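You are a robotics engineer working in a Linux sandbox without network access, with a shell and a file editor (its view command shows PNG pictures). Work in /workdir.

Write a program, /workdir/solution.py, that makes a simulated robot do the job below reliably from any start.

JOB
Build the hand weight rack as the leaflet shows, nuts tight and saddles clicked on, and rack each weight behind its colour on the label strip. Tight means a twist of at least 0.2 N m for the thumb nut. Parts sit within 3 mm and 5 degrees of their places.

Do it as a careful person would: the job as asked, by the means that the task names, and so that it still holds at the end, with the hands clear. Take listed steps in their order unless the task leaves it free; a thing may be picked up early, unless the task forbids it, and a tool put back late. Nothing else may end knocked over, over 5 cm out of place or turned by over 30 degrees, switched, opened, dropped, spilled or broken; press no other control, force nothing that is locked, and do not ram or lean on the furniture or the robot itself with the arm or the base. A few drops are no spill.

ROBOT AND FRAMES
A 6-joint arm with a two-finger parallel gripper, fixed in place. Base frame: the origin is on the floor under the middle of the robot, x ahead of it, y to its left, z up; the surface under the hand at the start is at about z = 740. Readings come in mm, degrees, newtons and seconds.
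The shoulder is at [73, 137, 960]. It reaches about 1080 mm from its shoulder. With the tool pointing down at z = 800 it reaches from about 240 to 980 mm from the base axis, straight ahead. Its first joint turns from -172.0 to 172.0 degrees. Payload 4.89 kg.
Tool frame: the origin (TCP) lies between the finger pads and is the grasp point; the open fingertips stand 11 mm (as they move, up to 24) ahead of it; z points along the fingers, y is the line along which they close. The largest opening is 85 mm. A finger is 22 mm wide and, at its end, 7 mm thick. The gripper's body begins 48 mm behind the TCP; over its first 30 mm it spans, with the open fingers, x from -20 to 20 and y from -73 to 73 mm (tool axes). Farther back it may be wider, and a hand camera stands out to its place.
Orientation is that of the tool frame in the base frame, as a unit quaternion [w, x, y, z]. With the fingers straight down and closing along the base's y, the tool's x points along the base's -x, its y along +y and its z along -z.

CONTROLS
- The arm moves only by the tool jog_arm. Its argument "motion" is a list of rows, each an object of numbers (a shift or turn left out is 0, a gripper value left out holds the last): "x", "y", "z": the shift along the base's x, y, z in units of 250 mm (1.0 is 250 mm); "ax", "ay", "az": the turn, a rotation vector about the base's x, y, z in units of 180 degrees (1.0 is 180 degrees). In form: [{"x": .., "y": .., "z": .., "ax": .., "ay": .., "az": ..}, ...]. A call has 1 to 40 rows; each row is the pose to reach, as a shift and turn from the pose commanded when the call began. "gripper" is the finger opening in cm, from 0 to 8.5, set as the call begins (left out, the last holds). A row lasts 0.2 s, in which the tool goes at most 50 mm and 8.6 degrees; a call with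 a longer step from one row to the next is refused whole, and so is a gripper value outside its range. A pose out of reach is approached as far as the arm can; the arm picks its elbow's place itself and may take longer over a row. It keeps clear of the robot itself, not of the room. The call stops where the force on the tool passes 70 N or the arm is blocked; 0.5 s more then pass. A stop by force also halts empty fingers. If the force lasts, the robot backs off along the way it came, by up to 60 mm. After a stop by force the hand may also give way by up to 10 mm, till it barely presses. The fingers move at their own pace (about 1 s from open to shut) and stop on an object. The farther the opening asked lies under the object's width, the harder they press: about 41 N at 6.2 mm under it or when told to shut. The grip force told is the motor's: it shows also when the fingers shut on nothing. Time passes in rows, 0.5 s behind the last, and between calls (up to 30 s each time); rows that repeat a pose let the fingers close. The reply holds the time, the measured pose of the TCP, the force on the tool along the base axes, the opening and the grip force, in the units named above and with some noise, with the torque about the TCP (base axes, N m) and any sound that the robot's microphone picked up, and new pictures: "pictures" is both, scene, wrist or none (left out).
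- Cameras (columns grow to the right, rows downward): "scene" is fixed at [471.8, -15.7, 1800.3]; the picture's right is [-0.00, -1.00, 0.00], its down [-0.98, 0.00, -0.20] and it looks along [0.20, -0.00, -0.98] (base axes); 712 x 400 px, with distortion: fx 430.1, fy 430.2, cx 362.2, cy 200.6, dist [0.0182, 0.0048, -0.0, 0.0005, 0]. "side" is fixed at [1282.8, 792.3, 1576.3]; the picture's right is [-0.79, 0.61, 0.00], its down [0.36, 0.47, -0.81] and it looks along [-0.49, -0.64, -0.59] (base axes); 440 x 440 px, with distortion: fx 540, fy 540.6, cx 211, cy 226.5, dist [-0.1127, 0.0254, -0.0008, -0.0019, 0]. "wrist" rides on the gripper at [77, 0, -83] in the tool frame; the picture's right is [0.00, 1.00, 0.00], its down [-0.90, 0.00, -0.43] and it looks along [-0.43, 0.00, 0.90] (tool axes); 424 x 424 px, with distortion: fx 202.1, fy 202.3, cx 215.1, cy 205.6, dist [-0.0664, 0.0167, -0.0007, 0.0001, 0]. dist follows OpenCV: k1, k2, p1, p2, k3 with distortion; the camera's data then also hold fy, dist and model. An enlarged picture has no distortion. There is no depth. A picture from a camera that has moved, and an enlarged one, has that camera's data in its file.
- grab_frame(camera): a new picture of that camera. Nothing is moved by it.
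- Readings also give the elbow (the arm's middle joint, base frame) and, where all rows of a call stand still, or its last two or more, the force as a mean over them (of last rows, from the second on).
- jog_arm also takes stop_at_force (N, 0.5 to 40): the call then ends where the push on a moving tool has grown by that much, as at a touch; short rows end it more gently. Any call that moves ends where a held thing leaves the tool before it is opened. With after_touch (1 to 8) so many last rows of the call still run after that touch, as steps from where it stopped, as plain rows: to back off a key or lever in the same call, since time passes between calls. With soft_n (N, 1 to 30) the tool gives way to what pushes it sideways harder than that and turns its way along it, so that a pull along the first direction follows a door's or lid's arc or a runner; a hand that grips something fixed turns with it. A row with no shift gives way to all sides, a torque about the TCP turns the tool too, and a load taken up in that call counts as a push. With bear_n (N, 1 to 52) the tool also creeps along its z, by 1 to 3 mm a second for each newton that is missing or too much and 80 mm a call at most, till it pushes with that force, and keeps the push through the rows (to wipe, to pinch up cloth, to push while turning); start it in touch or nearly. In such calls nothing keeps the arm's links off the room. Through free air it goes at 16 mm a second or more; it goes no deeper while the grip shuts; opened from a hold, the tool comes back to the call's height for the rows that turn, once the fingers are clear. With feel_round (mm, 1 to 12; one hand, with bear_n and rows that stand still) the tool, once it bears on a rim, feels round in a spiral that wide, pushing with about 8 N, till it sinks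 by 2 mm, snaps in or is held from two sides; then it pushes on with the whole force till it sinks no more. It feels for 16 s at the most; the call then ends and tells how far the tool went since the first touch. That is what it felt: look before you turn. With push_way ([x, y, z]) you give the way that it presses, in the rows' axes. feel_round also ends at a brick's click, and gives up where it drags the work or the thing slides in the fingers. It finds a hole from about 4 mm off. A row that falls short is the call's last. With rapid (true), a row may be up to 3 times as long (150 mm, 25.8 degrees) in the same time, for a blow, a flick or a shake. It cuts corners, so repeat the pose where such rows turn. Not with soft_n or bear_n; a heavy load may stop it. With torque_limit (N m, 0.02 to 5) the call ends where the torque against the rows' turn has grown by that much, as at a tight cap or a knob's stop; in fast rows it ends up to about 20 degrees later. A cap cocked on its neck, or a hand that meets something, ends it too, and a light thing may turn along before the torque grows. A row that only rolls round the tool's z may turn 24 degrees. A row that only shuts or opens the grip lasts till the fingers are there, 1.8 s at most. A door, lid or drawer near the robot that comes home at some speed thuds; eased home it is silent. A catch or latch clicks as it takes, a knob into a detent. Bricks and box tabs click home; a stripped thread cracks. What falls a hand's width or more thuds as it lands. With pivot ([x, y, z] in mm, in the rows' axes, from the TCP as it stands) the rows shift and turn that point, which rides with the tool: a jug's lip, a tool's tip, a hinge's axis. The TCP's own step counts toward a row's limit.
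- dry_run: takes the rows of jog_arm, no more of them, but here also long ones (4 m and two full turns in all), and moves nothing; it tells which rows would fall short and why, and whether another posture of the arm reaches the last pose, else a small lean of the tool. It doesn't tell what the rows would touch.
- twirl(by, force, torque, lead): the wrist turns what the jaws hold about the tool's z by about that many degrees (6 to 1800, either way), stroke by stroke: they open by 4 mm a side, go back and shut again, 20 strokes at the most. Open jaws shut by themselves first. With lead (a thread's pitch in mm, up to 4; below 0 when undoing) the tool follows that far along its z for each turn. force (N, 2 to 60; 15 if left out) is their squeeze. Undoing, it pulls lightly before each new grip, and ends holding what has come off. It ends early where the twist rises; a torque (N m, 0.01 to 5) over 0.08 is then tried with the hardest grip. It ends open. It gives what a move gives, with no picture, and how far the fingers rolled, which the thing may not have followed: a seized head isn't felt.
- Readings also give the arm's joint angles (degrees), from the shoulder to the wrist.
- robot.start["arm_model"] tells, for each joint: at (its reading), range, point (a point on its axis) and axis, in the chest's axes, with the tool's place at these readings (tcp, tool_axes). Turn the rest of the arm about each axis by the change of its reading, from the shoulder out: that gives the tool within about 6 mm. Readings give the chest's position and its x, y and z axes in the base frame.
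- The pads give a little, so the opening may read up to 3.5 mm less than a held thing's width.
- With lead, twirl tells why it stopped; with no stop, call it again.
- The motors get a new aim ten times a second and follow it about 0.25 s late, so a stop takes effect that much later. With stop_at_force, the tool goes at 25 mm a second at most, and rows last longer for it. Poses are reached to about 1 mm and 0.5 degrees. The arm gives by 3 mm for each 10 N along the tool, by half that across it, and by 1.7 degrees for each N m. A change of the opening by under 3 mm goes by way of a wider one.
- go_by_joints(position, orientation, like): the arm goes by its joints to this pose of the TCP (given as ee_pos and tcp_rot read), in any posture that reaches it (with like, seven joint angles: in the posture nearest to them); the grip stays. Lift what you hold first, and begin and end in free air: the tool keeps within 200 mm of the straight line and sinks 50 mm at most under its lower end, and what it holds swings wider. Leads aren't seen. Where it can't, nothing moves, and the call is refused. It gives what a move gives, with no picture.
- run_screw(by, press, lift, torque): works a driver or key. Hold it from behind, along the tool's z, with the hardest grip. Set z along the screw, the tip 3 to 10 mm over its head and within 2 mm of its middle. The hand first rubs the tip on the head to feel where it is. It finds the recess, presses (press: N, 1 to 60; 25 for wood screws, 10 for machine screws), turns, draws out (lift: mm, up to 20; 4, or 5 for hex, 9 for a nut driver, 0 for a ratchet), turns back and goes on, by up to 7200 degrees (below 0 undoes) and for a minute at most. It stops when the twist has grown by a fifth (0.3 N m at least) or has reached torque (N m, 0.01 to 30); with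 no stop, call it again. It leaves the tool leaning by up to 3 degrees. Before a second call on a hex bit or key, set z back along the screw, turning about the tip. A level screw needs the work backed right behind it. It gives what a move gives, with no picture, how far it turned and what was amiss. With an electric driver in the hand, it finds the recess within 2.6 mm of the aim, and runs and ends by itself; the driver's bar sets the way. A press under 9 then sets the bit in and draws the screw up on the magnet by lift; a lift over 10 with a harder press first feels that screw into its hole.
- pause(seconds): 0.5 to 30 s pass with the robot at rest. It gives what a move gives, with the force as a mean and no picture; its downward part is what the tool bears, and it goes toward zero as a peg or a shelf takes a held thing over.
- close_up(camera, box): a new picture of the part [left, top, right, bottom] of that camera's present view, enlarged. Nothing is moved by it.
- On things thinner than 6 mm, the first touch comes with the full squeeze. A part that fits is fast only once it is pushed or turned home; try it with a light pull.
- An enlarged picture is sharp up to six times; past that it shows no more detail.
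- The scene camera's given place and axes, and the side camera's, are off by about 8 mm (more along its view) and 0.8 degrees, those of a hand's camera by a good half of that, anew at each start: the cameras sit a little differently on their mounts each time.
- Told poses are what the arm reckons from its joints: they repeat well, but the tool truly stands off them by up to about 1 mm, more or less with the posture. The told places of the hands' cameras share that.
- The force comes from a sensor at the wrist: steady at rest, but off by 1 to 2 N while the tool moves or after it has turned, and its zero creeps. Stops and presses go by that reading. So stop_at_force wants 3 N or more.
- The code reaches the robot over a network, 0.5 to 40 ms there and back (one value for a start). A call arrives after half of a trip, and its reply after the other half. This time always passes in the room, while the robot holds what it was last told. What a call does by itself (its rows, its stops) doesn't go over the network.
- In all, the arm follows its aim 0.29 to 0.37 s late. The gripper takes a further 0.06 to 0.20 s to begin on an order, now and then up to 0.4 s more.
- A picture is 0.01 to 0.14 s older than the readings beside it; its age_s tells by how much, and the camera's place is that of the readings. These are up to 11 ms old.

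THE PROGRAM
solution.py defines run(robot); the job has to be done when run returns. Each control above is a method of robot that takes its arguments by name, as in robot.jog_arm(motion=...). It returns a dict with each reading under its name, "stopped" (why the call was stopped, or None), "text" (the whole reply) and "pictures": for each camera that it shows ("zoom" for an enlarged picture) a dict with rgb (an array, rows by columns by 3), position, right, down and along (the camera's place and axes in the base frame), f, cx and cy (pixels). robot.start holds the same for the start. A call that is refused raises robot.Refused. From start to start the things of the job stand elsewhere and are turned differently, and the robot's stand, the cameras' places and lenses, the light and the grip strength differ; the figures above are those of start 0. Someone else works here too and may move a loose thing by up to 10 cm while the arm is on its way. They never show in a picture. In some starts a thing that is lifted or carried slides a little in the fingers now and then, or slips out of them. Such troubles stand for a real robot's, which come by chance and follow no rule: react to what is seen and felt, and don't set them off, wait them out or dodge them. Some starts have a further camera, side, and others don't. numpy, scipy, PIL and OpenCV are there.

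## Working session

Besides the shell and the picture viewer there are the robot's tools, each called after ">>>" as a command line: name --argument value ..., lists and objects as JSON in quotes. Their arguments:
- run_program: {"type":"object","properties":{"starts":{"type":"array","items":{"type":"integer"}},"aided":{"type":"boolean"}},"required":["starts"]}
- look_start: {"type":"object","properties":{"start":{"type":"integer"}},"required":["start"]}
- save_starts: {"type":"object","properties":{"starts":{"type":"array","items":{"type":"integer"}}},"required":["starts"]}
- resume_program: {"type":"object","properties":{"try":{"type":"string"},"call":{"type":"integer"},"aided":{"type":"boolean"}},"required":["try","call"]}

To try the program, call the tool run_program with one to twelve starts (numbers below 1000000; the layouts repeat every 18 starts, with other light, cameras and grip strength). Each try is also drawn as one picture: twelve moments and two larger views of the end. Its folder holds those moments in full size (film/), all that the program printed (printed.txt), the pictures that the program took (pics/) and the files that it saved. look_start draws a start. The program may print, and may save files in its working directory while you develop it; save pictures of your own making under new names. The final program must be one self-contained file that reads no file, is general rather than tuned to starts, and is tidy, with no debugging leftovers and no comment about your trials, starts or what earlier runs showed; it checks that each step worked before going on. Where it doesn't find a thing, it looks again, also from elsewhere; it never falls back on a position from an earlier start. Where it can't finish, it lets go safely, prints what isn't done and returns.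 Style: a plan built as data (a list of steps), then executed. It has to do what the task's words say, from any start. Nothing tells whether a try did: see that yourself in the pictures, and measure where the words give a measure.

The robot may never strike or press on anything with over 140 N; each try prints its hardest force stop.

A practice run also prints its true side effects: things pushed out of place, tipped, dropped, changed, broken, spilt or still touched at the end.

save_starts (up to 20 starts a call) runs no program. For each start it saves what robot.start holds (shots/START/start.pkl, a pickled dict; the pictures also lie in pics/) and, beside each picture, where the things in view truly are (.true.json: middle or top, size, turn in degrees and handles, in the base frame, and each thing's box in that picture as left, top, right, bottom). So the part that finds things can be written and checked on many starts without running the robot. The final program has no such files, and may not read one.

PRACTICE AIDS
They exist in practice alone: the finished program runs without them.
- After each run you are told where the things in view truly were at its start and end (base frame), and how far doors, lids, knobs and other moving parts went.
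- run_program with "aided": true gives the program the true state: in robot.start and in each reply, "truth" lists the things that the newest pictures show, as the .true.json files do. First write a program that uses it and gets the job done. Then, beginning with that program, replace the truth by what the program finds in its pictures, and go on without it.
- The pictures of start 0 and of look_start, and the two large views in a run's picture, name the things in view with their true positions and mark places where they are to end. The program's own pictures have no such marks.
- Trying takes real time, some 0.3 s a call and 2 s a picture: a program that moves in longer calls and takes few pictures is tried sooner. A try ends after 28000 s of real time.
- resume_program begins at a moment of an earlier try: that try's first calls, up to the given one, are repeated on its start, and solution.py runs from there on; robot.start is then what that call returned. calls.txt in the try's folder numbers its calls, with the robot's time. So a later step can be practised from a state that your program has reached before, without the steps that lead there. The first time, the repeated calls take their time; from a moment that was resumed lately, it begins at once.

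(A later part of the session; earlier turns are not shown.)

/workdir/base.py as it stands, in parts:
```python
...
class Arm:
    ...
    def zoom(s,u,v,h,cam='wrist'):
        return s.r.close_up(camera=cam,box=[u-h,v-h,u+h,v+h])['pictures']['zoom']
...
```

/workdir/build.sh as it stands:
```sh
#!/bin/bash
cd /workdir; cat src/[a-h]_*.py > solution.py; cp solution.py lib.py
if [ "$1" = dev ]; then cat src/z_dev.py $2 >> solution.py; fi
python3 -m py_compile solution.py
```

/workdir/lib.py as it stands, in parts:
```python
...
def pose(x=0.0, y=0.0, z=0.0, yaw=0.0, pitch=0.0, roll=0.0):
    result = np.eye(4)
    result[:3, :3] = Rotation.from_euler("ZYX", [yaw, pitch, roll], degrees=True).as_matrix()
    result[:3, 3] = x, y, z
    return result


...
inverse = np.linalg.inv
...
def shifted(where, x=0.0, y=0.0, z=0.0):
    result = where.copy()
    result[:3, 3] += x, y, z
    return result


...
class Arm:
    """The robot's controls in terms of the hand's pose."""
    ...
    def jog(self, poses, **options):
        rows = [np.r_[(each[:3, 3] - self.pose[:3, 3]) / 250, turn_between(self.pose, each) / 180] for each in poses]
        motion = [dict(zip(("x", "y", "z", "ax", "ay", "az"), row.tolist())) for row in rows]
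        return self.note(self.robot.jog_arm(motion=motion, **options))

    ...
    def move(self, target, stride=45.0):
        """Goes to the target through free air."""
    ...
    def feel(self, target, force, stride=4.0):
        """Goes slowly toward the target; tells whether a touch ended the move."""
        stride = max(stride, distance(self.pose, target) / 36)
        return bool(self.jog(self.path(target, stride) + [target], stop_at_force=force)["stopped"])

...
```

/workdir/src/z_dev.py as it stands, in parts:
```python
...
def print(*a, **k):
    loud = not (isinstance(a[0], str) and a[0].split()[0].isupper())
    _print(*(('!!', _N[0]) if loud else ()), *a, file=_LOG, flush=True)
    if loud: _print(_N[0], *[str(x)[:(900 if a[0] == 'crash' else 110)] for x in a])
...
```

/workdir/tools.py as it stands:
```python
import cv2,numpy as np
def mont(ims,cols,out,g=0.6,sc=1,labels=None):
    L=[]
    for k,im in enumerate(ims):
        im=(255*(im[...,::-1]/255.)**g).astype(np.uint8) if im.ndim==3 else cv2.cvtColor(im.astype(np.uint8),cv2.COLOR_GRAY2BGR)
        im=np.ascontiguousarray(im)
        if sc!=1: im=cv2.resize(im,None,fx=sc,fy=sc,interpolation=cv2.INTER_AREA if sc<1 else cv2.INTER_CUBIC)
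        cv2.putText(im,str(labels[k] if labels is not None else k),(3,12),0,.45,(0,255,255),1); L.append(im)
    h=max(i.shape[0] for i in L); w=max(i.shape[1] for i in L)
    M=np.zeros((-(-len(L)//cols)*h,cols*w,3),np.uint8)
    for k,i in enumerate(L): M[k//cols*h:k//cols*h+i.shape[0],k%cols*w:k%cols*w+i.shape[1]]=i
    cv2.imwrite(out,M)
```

>>> resume_program --try "007_start12" --call 408

```text
start 12: the program ran to its end; ended at 830 s after 25 calls; force stops 0; side effects: hw saddle7 is still touched; picture: runs/012_start12/film.png
truly, at the start (base frame, mm): hand weight rack frame middle [629.0, -272.0, 780.0], turned -131.0 degrees; rack rail middle [554.0, -164.0, 751.0], turned -135.0 degrees; rack rail middle [509.0, -130.0, 751.0], turned -137.0 degrees; label strip middle [538.0, 0.0, 747.0], turned -133.0 degrees; vinyl hand weight middle [855.0, 38.0, 761.0], turned -38.0 degrees; vinyl hand weight middle [721.0, 137.0, 761.0], turned -44.0 degrees; vinyl hand weight middle [862.0, -72.0, 764.0], turned -39.0 degrees; vinyl hand weight middle [779.0, 76.0, 764.0], turned -49.0 degrees; thumb nut middle [692.0, 21.0, 749.0], turned -135.0 degrees; rack saddle middle [316.0, -270.0, 754.0], turned 128.0 degrees; rack saddle middle [363.0, -367.0, 754.0], turned -121.0 degrees; rack saddle middle [426.0, -417.0, 754.0], turned -114.0 degrees; rack saddle middle [548.0, -550.0, 754.0], turned -116.0 degrees; thumb nut middle [747.0, -50.0, 749.0], turned -141.0 degrees; rack saddle middle [198.0, -396.0, 754.0], turned -118.0 degrees; rack saddle middle [252.0, -322.0, 754.0], turned -158.0 degrees
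truly, at the end (base frame, mm): hand weight rack frame middle [628.0, -272.0, 780.0], turned -131.0 degrees; rack rail middle [681.0, -317.0, 801.0], turned -131.0 degrees; rack rail middle [602.0, -249.0, 801.0], turned -131.0 degrees; label strip middle [575.0, -226.0, 765.0], turned -131.0 degrees; vinyl hand weight middle [855.0, 38.0, 761.0], turned -38.0 degrees; vinyl hand weight middle [721.0, 137.0, 761.0], turned -44.0 degrees; vinyl hand weight middle [862.0, -72.0, 764.0], turned -39.0 degrees; vinyl hand weight middle [779.0, 76.0, 764.0], turned -49.0 degrees; thumb nut middle [714.0, -119.0, 815.0], turned -160.0 degrees; rack saddle middle [672.0, -167.0, 813.0], turned -130.0 degrees; rack saddle middle [363.0, -367.0, 754.0], turned -121.0 degrees; rack saddle middle [426.0, -417.0, 754.0], turned -114.0 degrees; rack saddle middle [548.0, -550.0, 754.0], turned -116.0 degrees; thumb nut middle [569.0, -447.0, 815.0], turned -161.0 degrees; rack saddle middle [429.0, -278.0, 766.0], turned -122.0 degrees; rack saddle middle [252.0, -322.0, 754.0], turned -158.0 degrees
b3 feel False [ 657.7 -344.3  826.7] [0.2, -0.2, 0.9]
b3 bear False [ 657.8 -344.4  826.6] [-3.8, 2.8, 19.1]
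b1 feel False [ 751.4 -234.9  826.6] [0.5, -0.2, 1.3]
b1 bear False [ 751.5 -235.   826.5] [-4.0, 2.1, 20.2]
f3 feel False [ 578.3 -276.3  826.5] [0.3, 0.2, 0.3]
f3 bear False [ 578.6 -276.5  826.4] [-2.7, 2.7, 19.0]
f4 feel True [ 531.4 -330.5  826.5] [0.3, 0.2, 0.9]
pull True [ 531.4 -330.5  826.5] [0.4, -0.5, -5.6]
pull True [ 531.7 -330.7  830.3] [0.3, 0.0, -0.8]
pull True [ 531.8 -330.9  831.3] [0.3, -0.4, -0.7]
```

```bash
cd /workdir; python3 - <<'EOF'
import cv2,glob
from tools import mont
fs=sorted(glob.glob('runs/002_start0/pics/*zoom.png'))+sorted(glob.glob('runs/003_start12/pics/*zoom.png'))
print(len(fs))
mont([cv2.resize(cv2.imread(f)[...,::-1],(150,150),interpolation=cv2.INTER_AREA) for f in fs[:50]],10,'v/a.png',1,1,[f[7]+'_'+f[-12:-9] for f in fs])
EOF
```

```text
32
```

View /workdir/v/a.png

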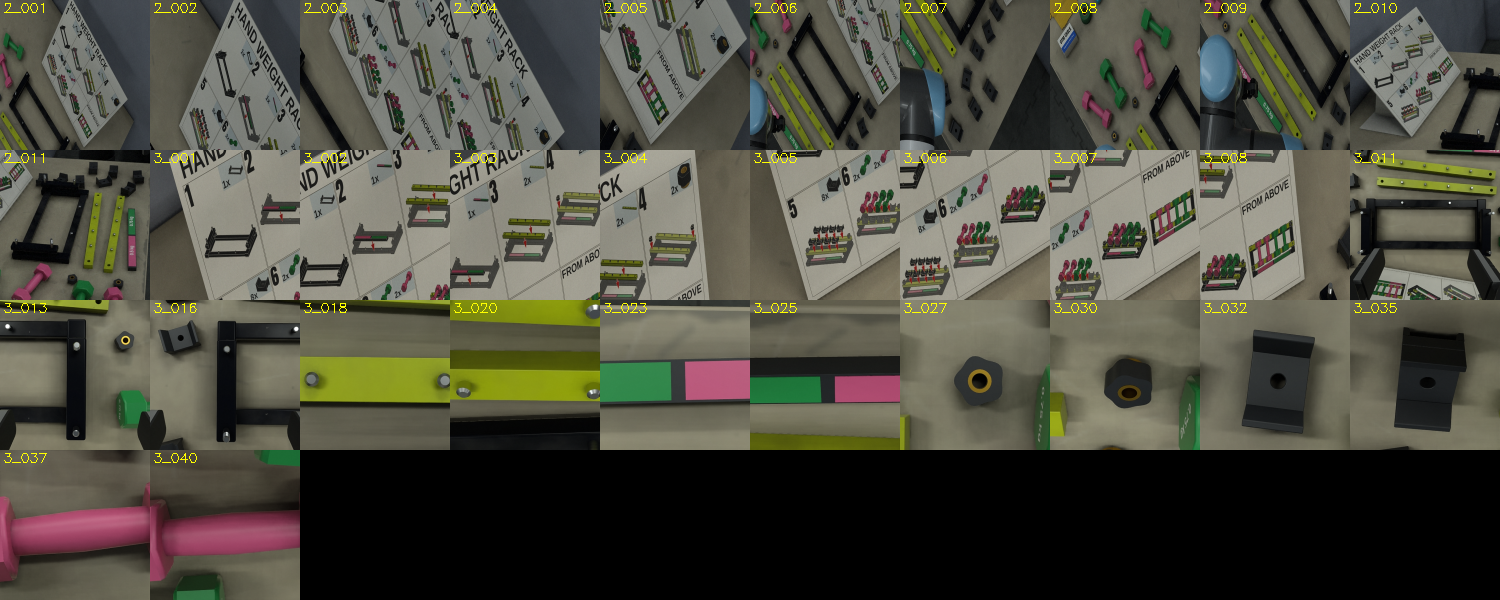

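```bash
cd /workdir && cat > x2.py <<'EOF'

def _run(robot):
    arm=Arm(robot)
    def say(t): _print(t,arm.snapped,(inverse(p0)@arm.pose)[:3,3],arm.reading['contact_force'])
    def trial(name,p,slow=False):
        arm.move(shifted(p,z=40)); arm.move(shifted(p,z=12)); arm.snapped=False
        if slow:
            for f in (2,2,5,8,12,18):
                arm.jog([arm.pose]*8,bear_n=f)
                if arm.snapped: break
            say(name+' bear %d'%f)
        else:
            arm.feel(shifted(p,z=-3),6,2); say(name+' feel')
            if not arm.snapped:
                arm.jog([arm.pose]*5,bear_n=12,feel_round=2) if arm.pose[2,3]>p[2,3]+2 else None
                arm.jog([arm.pose]*6,bear_n=20); say(name+' bear')
        if arm.snapped:
            arm.jog([arm.pose]*4,bear_n=1); fs=[]
            for k in range(5): fs.append(arm.jog([shifted(arm.pose,z=1)])['contact_force'][2])
            _print(fs)
        arm.move(shifted(p,z=40))
    p0=pose(625.2,-221.7,826.2,-130.6)
    arm.move(shifted(arm.pose,z=35))
    trial('b4',p0@pose(144,104))
    trial('f4 off',p0@pose(145,1))
    trial('f4 slow',p0@pose(144,0),True)
    trial('f3',p0@pose(72,0))
    trial('f4 turned',p0@pose(144,0,0,180))
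EOF
./build.sh dev x2.py; python3 - <<'EOF'
import cv2
from tools import mont
mont([cv2.imread(f'runs/003_start12/pics/00{k}_zoom.png')[...,::-1] for k in (5,8)],2,'v/a.png',0.7,1.7)
EOF
```

```text
(no output)
```

>>> resume_program --try "007_start12" --call 408

```text
start 12: the program ran to its end; ended at 867 s after 52 calls; force stops 0; side effects: hw saddle7 is still touched; picture: runs/013_start12/film.png
truly, at the start (base frame, mm): hand weight rack frame middle [629.0, -272.0, 780.0], turned -131.0 degrees; rack rail middle [554.0, -164.0, 751.0], turned -135.0 degrees; rack rail middle [509.0, -130.0, 751.0], turned -137.0 degrees; label strip middle [538.0, 0.0, 747.0], turned -133.0 degrees; vinyl hand weight middle [855.0, 38.0, 761.0], turned -38.0 degrees; vinyl hand weight middle [721.0, 137.0, 761.0], turned -44.0 degrees; vinyl hand weight middle [862.0, -72.0, 764.0], turned -39.0 degrees; vinyl hand weight middle [779.0, 76.0, 764.0], turned -49.0 degrees; thumb nut middle [692.0, 21.0, 749.0], turned -135.0 degrees; rack saddle middle [316.0, -270.0, 754.0], turned 128.0 degrees; rack saddle middle [363.0, -367.0, 754.0], turned -121.0 degrees; rack saddle middle [426.0, -417.0, 754.0], turned -114.0 degrees; rack saddle middle [548.0, -550.0, 754.0], turned -116.0 degrees; thumb nut middle [747.0, -50.0, 749.0], turned -141.0 degrees; rack saddle middle [198.0, -396.0, 754.0], turned -118.0 degrees; rack saddle middle [252.0, -322.0, 754.0], turned -158.0 degrees
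truly, at the end (base frame, mm): hand weight rack frame middle [628.0, -272.0, 780.0], turned -131.0 degrees; rack rail middle [680.0, -317.0, 801.0], turned -131.0 degrees; rack rail middle [602.0, -249.0, 801.0], turned -131.0 degrees; label strip middle [575.0, -226.0, 765.0], turned -131.0 degrees; vinyl hand weight middle [855.0, 38.0, 761.0], turned -38.0 degrees; vinyl hand weight middle [721.0, 137.0, 761.0], turned -44.0 degrees; vinyl hand weight middle [862.0, -72.0, 764.0], turned -39.0 degrees; vinyl hand weight middle [779.0, 76.0, 764.0], turned -49.0 degrees; thumb nut middle [714.0, -119.0, 815.0], turned -160.0 degrees; rack saddle middle [672.0, -167.0, 813.0], turned -131.0 degrees; rack saddle middle [363.0, -367.0, 754.0], turned -121.0 degrees; rack saddle middle [426.0, -417.0, 754.0], turned -114.0 degrees; rack saddle middle [548.0, -550.0, 754.0], turned -116.0 degrees; thumb nut middle [568.0, -447.0, 815.0], turned -161.0 degrees; rack saddle middle [429.0, -278.0, 766.0], turned -122.0 degrees; rack saddle middle [252.0, -322.0, 754.0], turned -158.0 degrees
b4 feel True [143.89 104.1    0.1 ] [0.3, -0.4, -2.8]
[0.1, -3.2, -5.9, -0.7, -0.6]
f4 off feel False [144.64   1.35   7.2 ] [-0.2, -0.2, 0.8]
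f4 off bear True [143.72  -0.49  -0.1 ] [-3.0, 3.5, 19.1]
[-2.9, -5.9, -0.5, -0.7, -0.8]
f4 slow bear 5 True [143.8   -0.29   0.1 ] [0.1, 0.5, 3.1]
[-3.0, -5.7, -1.0, -0.7, -0.7]
f3 feel False [72.04 -0.15 -0.1 ] [0.2, -0.1, 0.3]
f3 bear False [72.   0.2 -0.2] [-3.5, 3.2, 21.0]
f4 turned feel True [144.49  -0.62   0.1 ] [-0.4, -0.4, 0.6]
[0.1, -2.7, -6.4, -0.5, -0.5]
```

View /workdir/v/a.png

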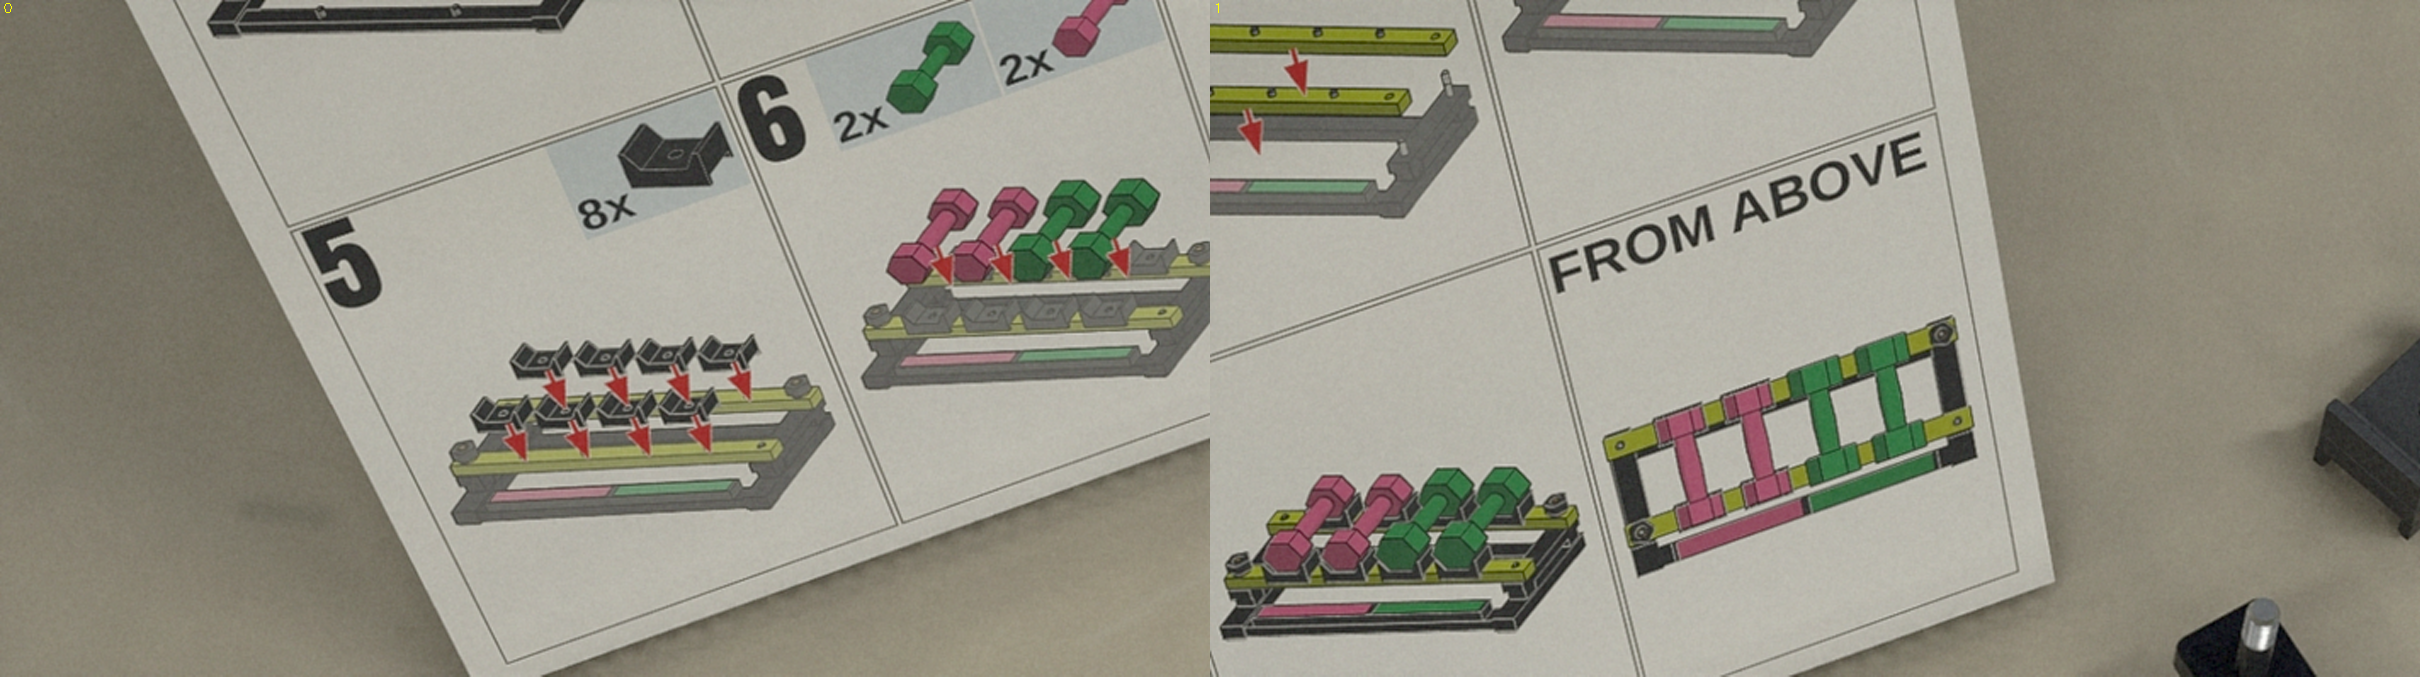

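```bash
cd /workdir && ls && wc -l src/*.py && cat build.sh
```

```text
__pycache__
an0.py
base.py
build.sh
cal0.py
dv.py
geo.py
geo2.py
he12.npy
lib.py
mont.py
pics
runs
shots
solution.py
src
src_v1
start0
t2.py
t3.py
t_cal.py
t_lay.py
tools.py
v
x1.py
x2.py
  103 src/a_geometry.py
  188 src/b_shapes.py
  283 src/c_vision.py
  125 src/d_arm.py
  205 src/e_bench.py
  335 src/f_build.py
   54 src/z_dev.py
 1293 total
#!/bin/bash
cd /workdir; cat src/[a-h]_*.py > solution.py; cp solution.py lib.py
if [ "$1" = dev ]; then cat src/z_dev.py $2 >> solution.py; fi
python3 -m py_compile solution.py
```

```bash
cd /workdir && cat src/a_geometry.py src/b_shapes.py
```

```text
"""Builds the hand weight rack and racks the weights.

Every part is found by laying a model of its outline over pictures of the wrist
camera, which is first calibrated on the rack's frame. The job itself is the list
that make_plan() returns; run() works it off step by step. Units are mm, degrees
and newtons, and poses are 4 x 4 matrices in the base frame unless said otherwise.
"""
from dataclasses import dataclass
from functools import lru_cache
from itertools import product

import cv2
import numpy as np
from scipy.ndimage import gaussian_filter1d
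from scipy.spatial.transform import Rotation


class Trouble(Exception):
    """Something did not go as planned."""


# ------------------------------------------------------------------ poses and boxes

def pose(x=0.0, y=0.0, z=0.0, yaw=0.0, pitch=0.0, roll=0.0):
    result = np.eye(4)
    result[:3, :3] = Rotation.from_euler("ZYX", [yaw, pitch, roll], degrees=True).as_matrix()
    result[:3, 3] = x, y, z
    return result


def twist(change):
    """The pose for three shifts and a rotation vector in radians."""
    result = np.eye(4)
    result[:3, :3] = Rotation.from_rotvec(change[3:]).as_matrix()
    result[:3, 3] = change[:3]
    return result


inverse = np.linalg.inv


def apply(where, points):
    return np.asarray(points, float) @ where[:3, :3].T + where[:3, 3]


def shifted(where, x=0.0, y=0.0, z=0.0):
    result = where.copy()
    result[:3, 3] += x, y, z
    return result


def at_height(where, z):
    return shifted(where, z=z - where[2, 3])


def yaw_of(where):
    return np.degrees(np.arctan2(where[1, 0] - where[0, 1], where[0, 0] + where[1, 1]))


def tilt_of(where):
    return np.degrees(np.arccos(np.clip(where[2, 2], -1, 1)))


def wrap(angle, period=360.0):
    return (angle + period / 2) % period - period / 2


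def distance(a, b):
    return np.linalg.norm(a[:3, 3] - b[:3, 3])


def level_distance(a, b):
    return np.linalg.norm(a[:2, 3] - b[:2, 3])


def turn_between(a, b):
    """The rotation vector, in base axes, that turns a into b."""
    return Rotation.from_matrix(b[:3, :3] @ a[:3, :3].T).as_rotvec(degrees=True)


def angle_between(a, b):
    return np.linalg.norm(turn_between(a, b))


def box_distance(points, where, boxes):
    """The signed distance of each point from the nearest of some boxes."""
    over = np.abs(apply(inverse(where), points)[:, None] - boxes.mean(1)) - np.ptp(boxes, axis=1) / 2
    return (np.linalg.norm(np.maximum(over, 0), axis=2) + np.minimum(over.max(2), 0)).min(1)


def ray_entry(origin, points, where, boxes):
    """Where the rays to the points first enter a box: 0 is the origin, 1 the point."""
    back = inverse(where)
    start = apply(back, origin)
    rays = apply(back, points) - start + 1e-9
    entry = np.full(len(points), np.inf)
    for low, high in boxes:
        a, b = (low - start) / rays, (high - start) / rays
        enters, leaves = np.minimum(a, b).max(1), np.maximum(a, b).min(1)
        entry = np.where((enters < leaves) & (enters > 0), np.minimum(entry, enters), entry)
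    return entry


# ------------------------------------------------------------------ the parts
# A part's origin lies in the middle of its underside, with x along its length.

SIDE_X = 172.0                  # the frame's studs and pins, and the rails' holes
RAIL_Y = (-35.0, 69.0)          # front rail and back rail
STRIP_Y = -71.0
PEG_X = (-108.0, -36.0, 36.0, 108.0)
BAR_TOP = 17.5                  # carries the label strip
BEAM_TOP = 50.0                 # carries the rails
STUD_TOP = 80.0
RAIL_HEIGHT = 16.0
SKIRT = 7.0                     # how far a saddle reaches down the sides of its rail
SADDLE_FLOOR = 15.0
THREAD_PITCH = 1.25


@dataclass
class Piece:
    """A convex solid, or else a mark that lies on an upper face."""
    points: np.ndarray
    colour: str
    solid: bool = True
    crisp: float = np.inf       # how far below its top its edges can be measured


@dataclass(eq=False)
class Shape:
    name: str
    pieces: list
    symmetry: float             # the turn about z after which it looks the same
    clues: tuple = ()           # the colours that it is searched by
    details: tuple = ()         # where along a long part a closer look pays

    def __post_init__(self):
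        solids = [piece for piece in self.pieces if piece.solid]
        self.colour = solids[0].colour
        self.points = np.vstack([piece.points for piece in solids])
        self.boxes = np.array([[piece.points.min(0), piece.points.max(0)] for piece in solids])
        self.cloud = cloud(self.boxes)
        self.size = np.ptp(self.points, axis=0)
        self.middle = np.array([0, 0, self.size[2] / 2])


@dataclass(eq=False)
class Thing:
    shape: Shape
    pose: np.ndarray
    match: float = 0.0          # the share of its outline that the last picture confirmed

    @property
    def middle(self):
        return apply(self.pose, self.shape.middle)


def block(xs, ys, zs):
    return np.array(list(product(xs, ys, zs)), float)


def cloud(boxes):
    """Points spread through some boxes."""
    return np.vstack([block(*np.linspace(*box, 4).T) for box in boxes])


def rounded_block(xs, ys, zs, radius):
    ways = np.array([way for way in product((0, 1), repeat=3) if any(way)], float)
    ways /= np.linalg.norm(ways, axis=1, keepdims=True)
    signs = block((-1, 1), (-1, 1), (-1, 1))
    return np.vstack([corner + sign * radius * (ways - 1) for corner, sign in zip(block(xs, ys, zs), signs)])


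def bar(half_length, ys, zs):
    """A long block in four lengths, so that some of it may lie behind the camera."""
    cuts = np.linspace(-half_length, half_length, 5)
    return [block(xs, ys, zs) for xs in zip(cuts, cuts[1:])]


def ring(x, y, z, radius, corners=24):
    angles = np.arange(corners) * 2 * np.pi / corners
    return np.c_[x + radius * np.cos(angles), y + radius * np.sin(angles), np.full(corners, z)]


def pin(x, y, bottom, top):
    return np.vstack([ring(x, y, bottom, 4), ring(x, y, top - 1.2, 4), ring(x, y, top, 2.8)])


def frame_shape():
    beams = bar(160, (-82.7, -59.3), (3, 17.3)) + bar(160, (47.3, 70.7), (3, 17.3))
    fittings, pins = [], []
    for side in (-1, 1):
        x = side * SIDE_X
        beams += [rounded_block((x - 14, x + 14), (-84.7, 84.7), (3, 22), 2.5),
                  rounded_block((x - 12.7, x + 12.7), (-50.7, 84.7), (35, BEAM_TOP), 2.5)]
        fittings += [block((x - 12, x + 12), (y - 12, y + 12), (0, 3)) for y in (-71, 71)]
        fittings += [block((x - 11, x + 11), (y - 12, y + 12), (22, 35)) for y in RAIL_Y]
        pins += [(x, y, BEAM_TOP, top) for y, top in zip(RAIL_Y[::side], (68, STUD_TOP))]
        pins.append((side * 72, STRIP_Y, BAR_TOP, 28))
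    pieces = [Piece(points, "dark", crisp=3) for points in beams]
    pieces += [Piece(points, "dark", crisp=0) for points in fittings + [pin(*each) for each in pins]]
    pieces += [Piece(pin(x, y, top - 1.2, top), "metal", False) for x, y, _, top in pins]
    return Shape("frame", pieces, 360, ("dark",))


def strip_shape():
    labels = [Piece(block(xs, (-10.7, 10.7), (14,)), colour, False)
              for xs, colour in (((-141, -3.6), "pink"), ((3.6, 141), "green"))]
    body = [Piece(points, "dark", crisp=0) for points in bar(145, (-12, 12), (0, 14))]
    return Shape("label strip", body + labels, 360, ("pink", "green"), (-135, -72, 0, 72, 135))


def rail_shape():
    pieces = [Piece(points, "yellow") for points in bar(188, (-12.5, 12.5), (0, RAIL_HEIGHT))]
    pieces += [Piece(ring(x, 0, RAIL_HEIGHT, 4.75), "hole", False) for x in (-SIDE_X, SIDE_X)]
    pieces += [Piece(pin(x, 0, 21.8, 23), "grey", False) for x in PEG_X]
    return Shape("rail", pieces, 180, ("yellow",), (-SIDE_X, *PEG_X, SIDE_X))


def nut_shape():
    radius = 13 + np.cos(5 * np.arange(40) * 2 * np.pi / 40)
    pieces = [Piece(np.vstack([ring(0, 0, z, radius, 40) for z in (4.6, 18)]), "dark"),
              Piece(np.vstack([ring(0, 0, z, 8) for z in (0, 4.6)]), "brass", crisp=0),
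              Piece(ring(0, 0, 18, 6.45), "brass", False)]
    return Shape("thumb nut", pieces, 72, ("dark",))


def saddle_shape():
    across = (-16.5, 16.5)
    pieces = [Piece(block((-26, 26), across, (SKIRT, SADDLE_FLOOR)), "dark"),
              Piece(ring(0, 0, SADDLE_FLOOR, 4.6), "hole", False),
              Piece(block((-15, 15), across, (SADDLE_FLOOR,)), "any", False)]
    for side in (-1, 1):
        wing_top = block((side * 22.5, side * 25.9), across, (27.9,))
        wing_foot = block((side * 15, side * 26), across, (SADDLE_FLOOR,))
        pieces += [Piece(block((-26, 26), (side * 13.2, side * 16.5), (0, SKIRT)), "dark"),
                   Piece(np.vstack([wing_foot, wing_top]), "dark"), Piece(wing_top, "any", False)]
    return Shape("saddle", pieces, 180, ("dark",))


def weight_shape(colour, half_length, half_handle, radius):
    def turned(corners, *sections):
        points = np.vstack([ring(0, 0, x, r, corners) for x, r in sections])
        return Piece(points[:, [2, 0, 1]] + [0, 0, radius * np.sqrt(0.75)], colour)

    pieces = [turned(24, (-half_handle, 10), (0, 11.5), (half_handle, 10))]
    for side in (-1, 1):
        pieces.append(turned(6, (side * half_handle, radius - 2.2), (side * (half_handle + 2.2), radius),
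                             (side * (half_length - 2.2), radius), (side * half_length, radius - 2.2)))
    return Shape(colour + " weight", pieces, 180, (colour,))


FRAME, STRIP, RAIL, NUT, SADDLE = frame_shape(), strip_shape(), rail_shape(), nut_shape(), saddle_shape()
PINK, GREEN = weight_shape("pink", 64.6, 39.3, 24.2), weight_shape("green", 67.1, 36.9, 27.6)

# The room that is left to the leaflet, which leans back from the frame's far side.
LEAFLET = Shape("leaflet", [Piece(block((-270, 280), (0, 300), (-60, 0)), "white")], 360)
LEAFLET_PLACE = pose(y=100, roll=51)


# ------------------------------------------------------------------ the hand
# The hand's pose is the tool's, turned half round its y axis: z points from the
# fingertips to the wrist, and x the way that the camera leans.

TOOL_TO_HAND = pose(pitch=180)
CAMERA_MOUNT = pose(-77.0, 0, 83.3, pitch=-25.47) @ pose(yaw=90, roll=180)


def fingertip(gap):
    """How far the fingertips stand ahead of the TCP at this opening."""
    return np.sqrt(57.15 ** 2 - (gap / 2 - 5.5) ** 2) - 32.7


def hand_boxes(gap):
    """Boxes round the fingers, the gripper's body and, last, the camera."""
    tip, half = -fingertip(gap), gap / 2
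    finger = np.array([[(-11, half, tip), (11, half + 7.5, tip + 38)],
                       [(-14, half + 7, tip + 30), (14, half + 32, tip + 50)],
                       [(-19, half, tip + 38), (19, half + 16, tip + 60)],
                       [(-14, half + 7, tip + 48), (14, min(half + 46, 73), 78)]])
    mirrored = np.sort(finger * [1, -1, 1], axis=1)
    body = [[(-20, -45, 48), (20, 45, 78)], [(-38, -66, 78), (38, 66, 100)], [(-40, -40, 100), (40, 40, 190)],
            [(30, -20, 66), (54, 20, 120)], [(-100, -15, 76), (-62, 15, 120)]]
    return np.vstack([finger, mirrored, body])


@lru_cache
def hand_cloud(gap):
    return cloud(hand_boxes(gap))
```

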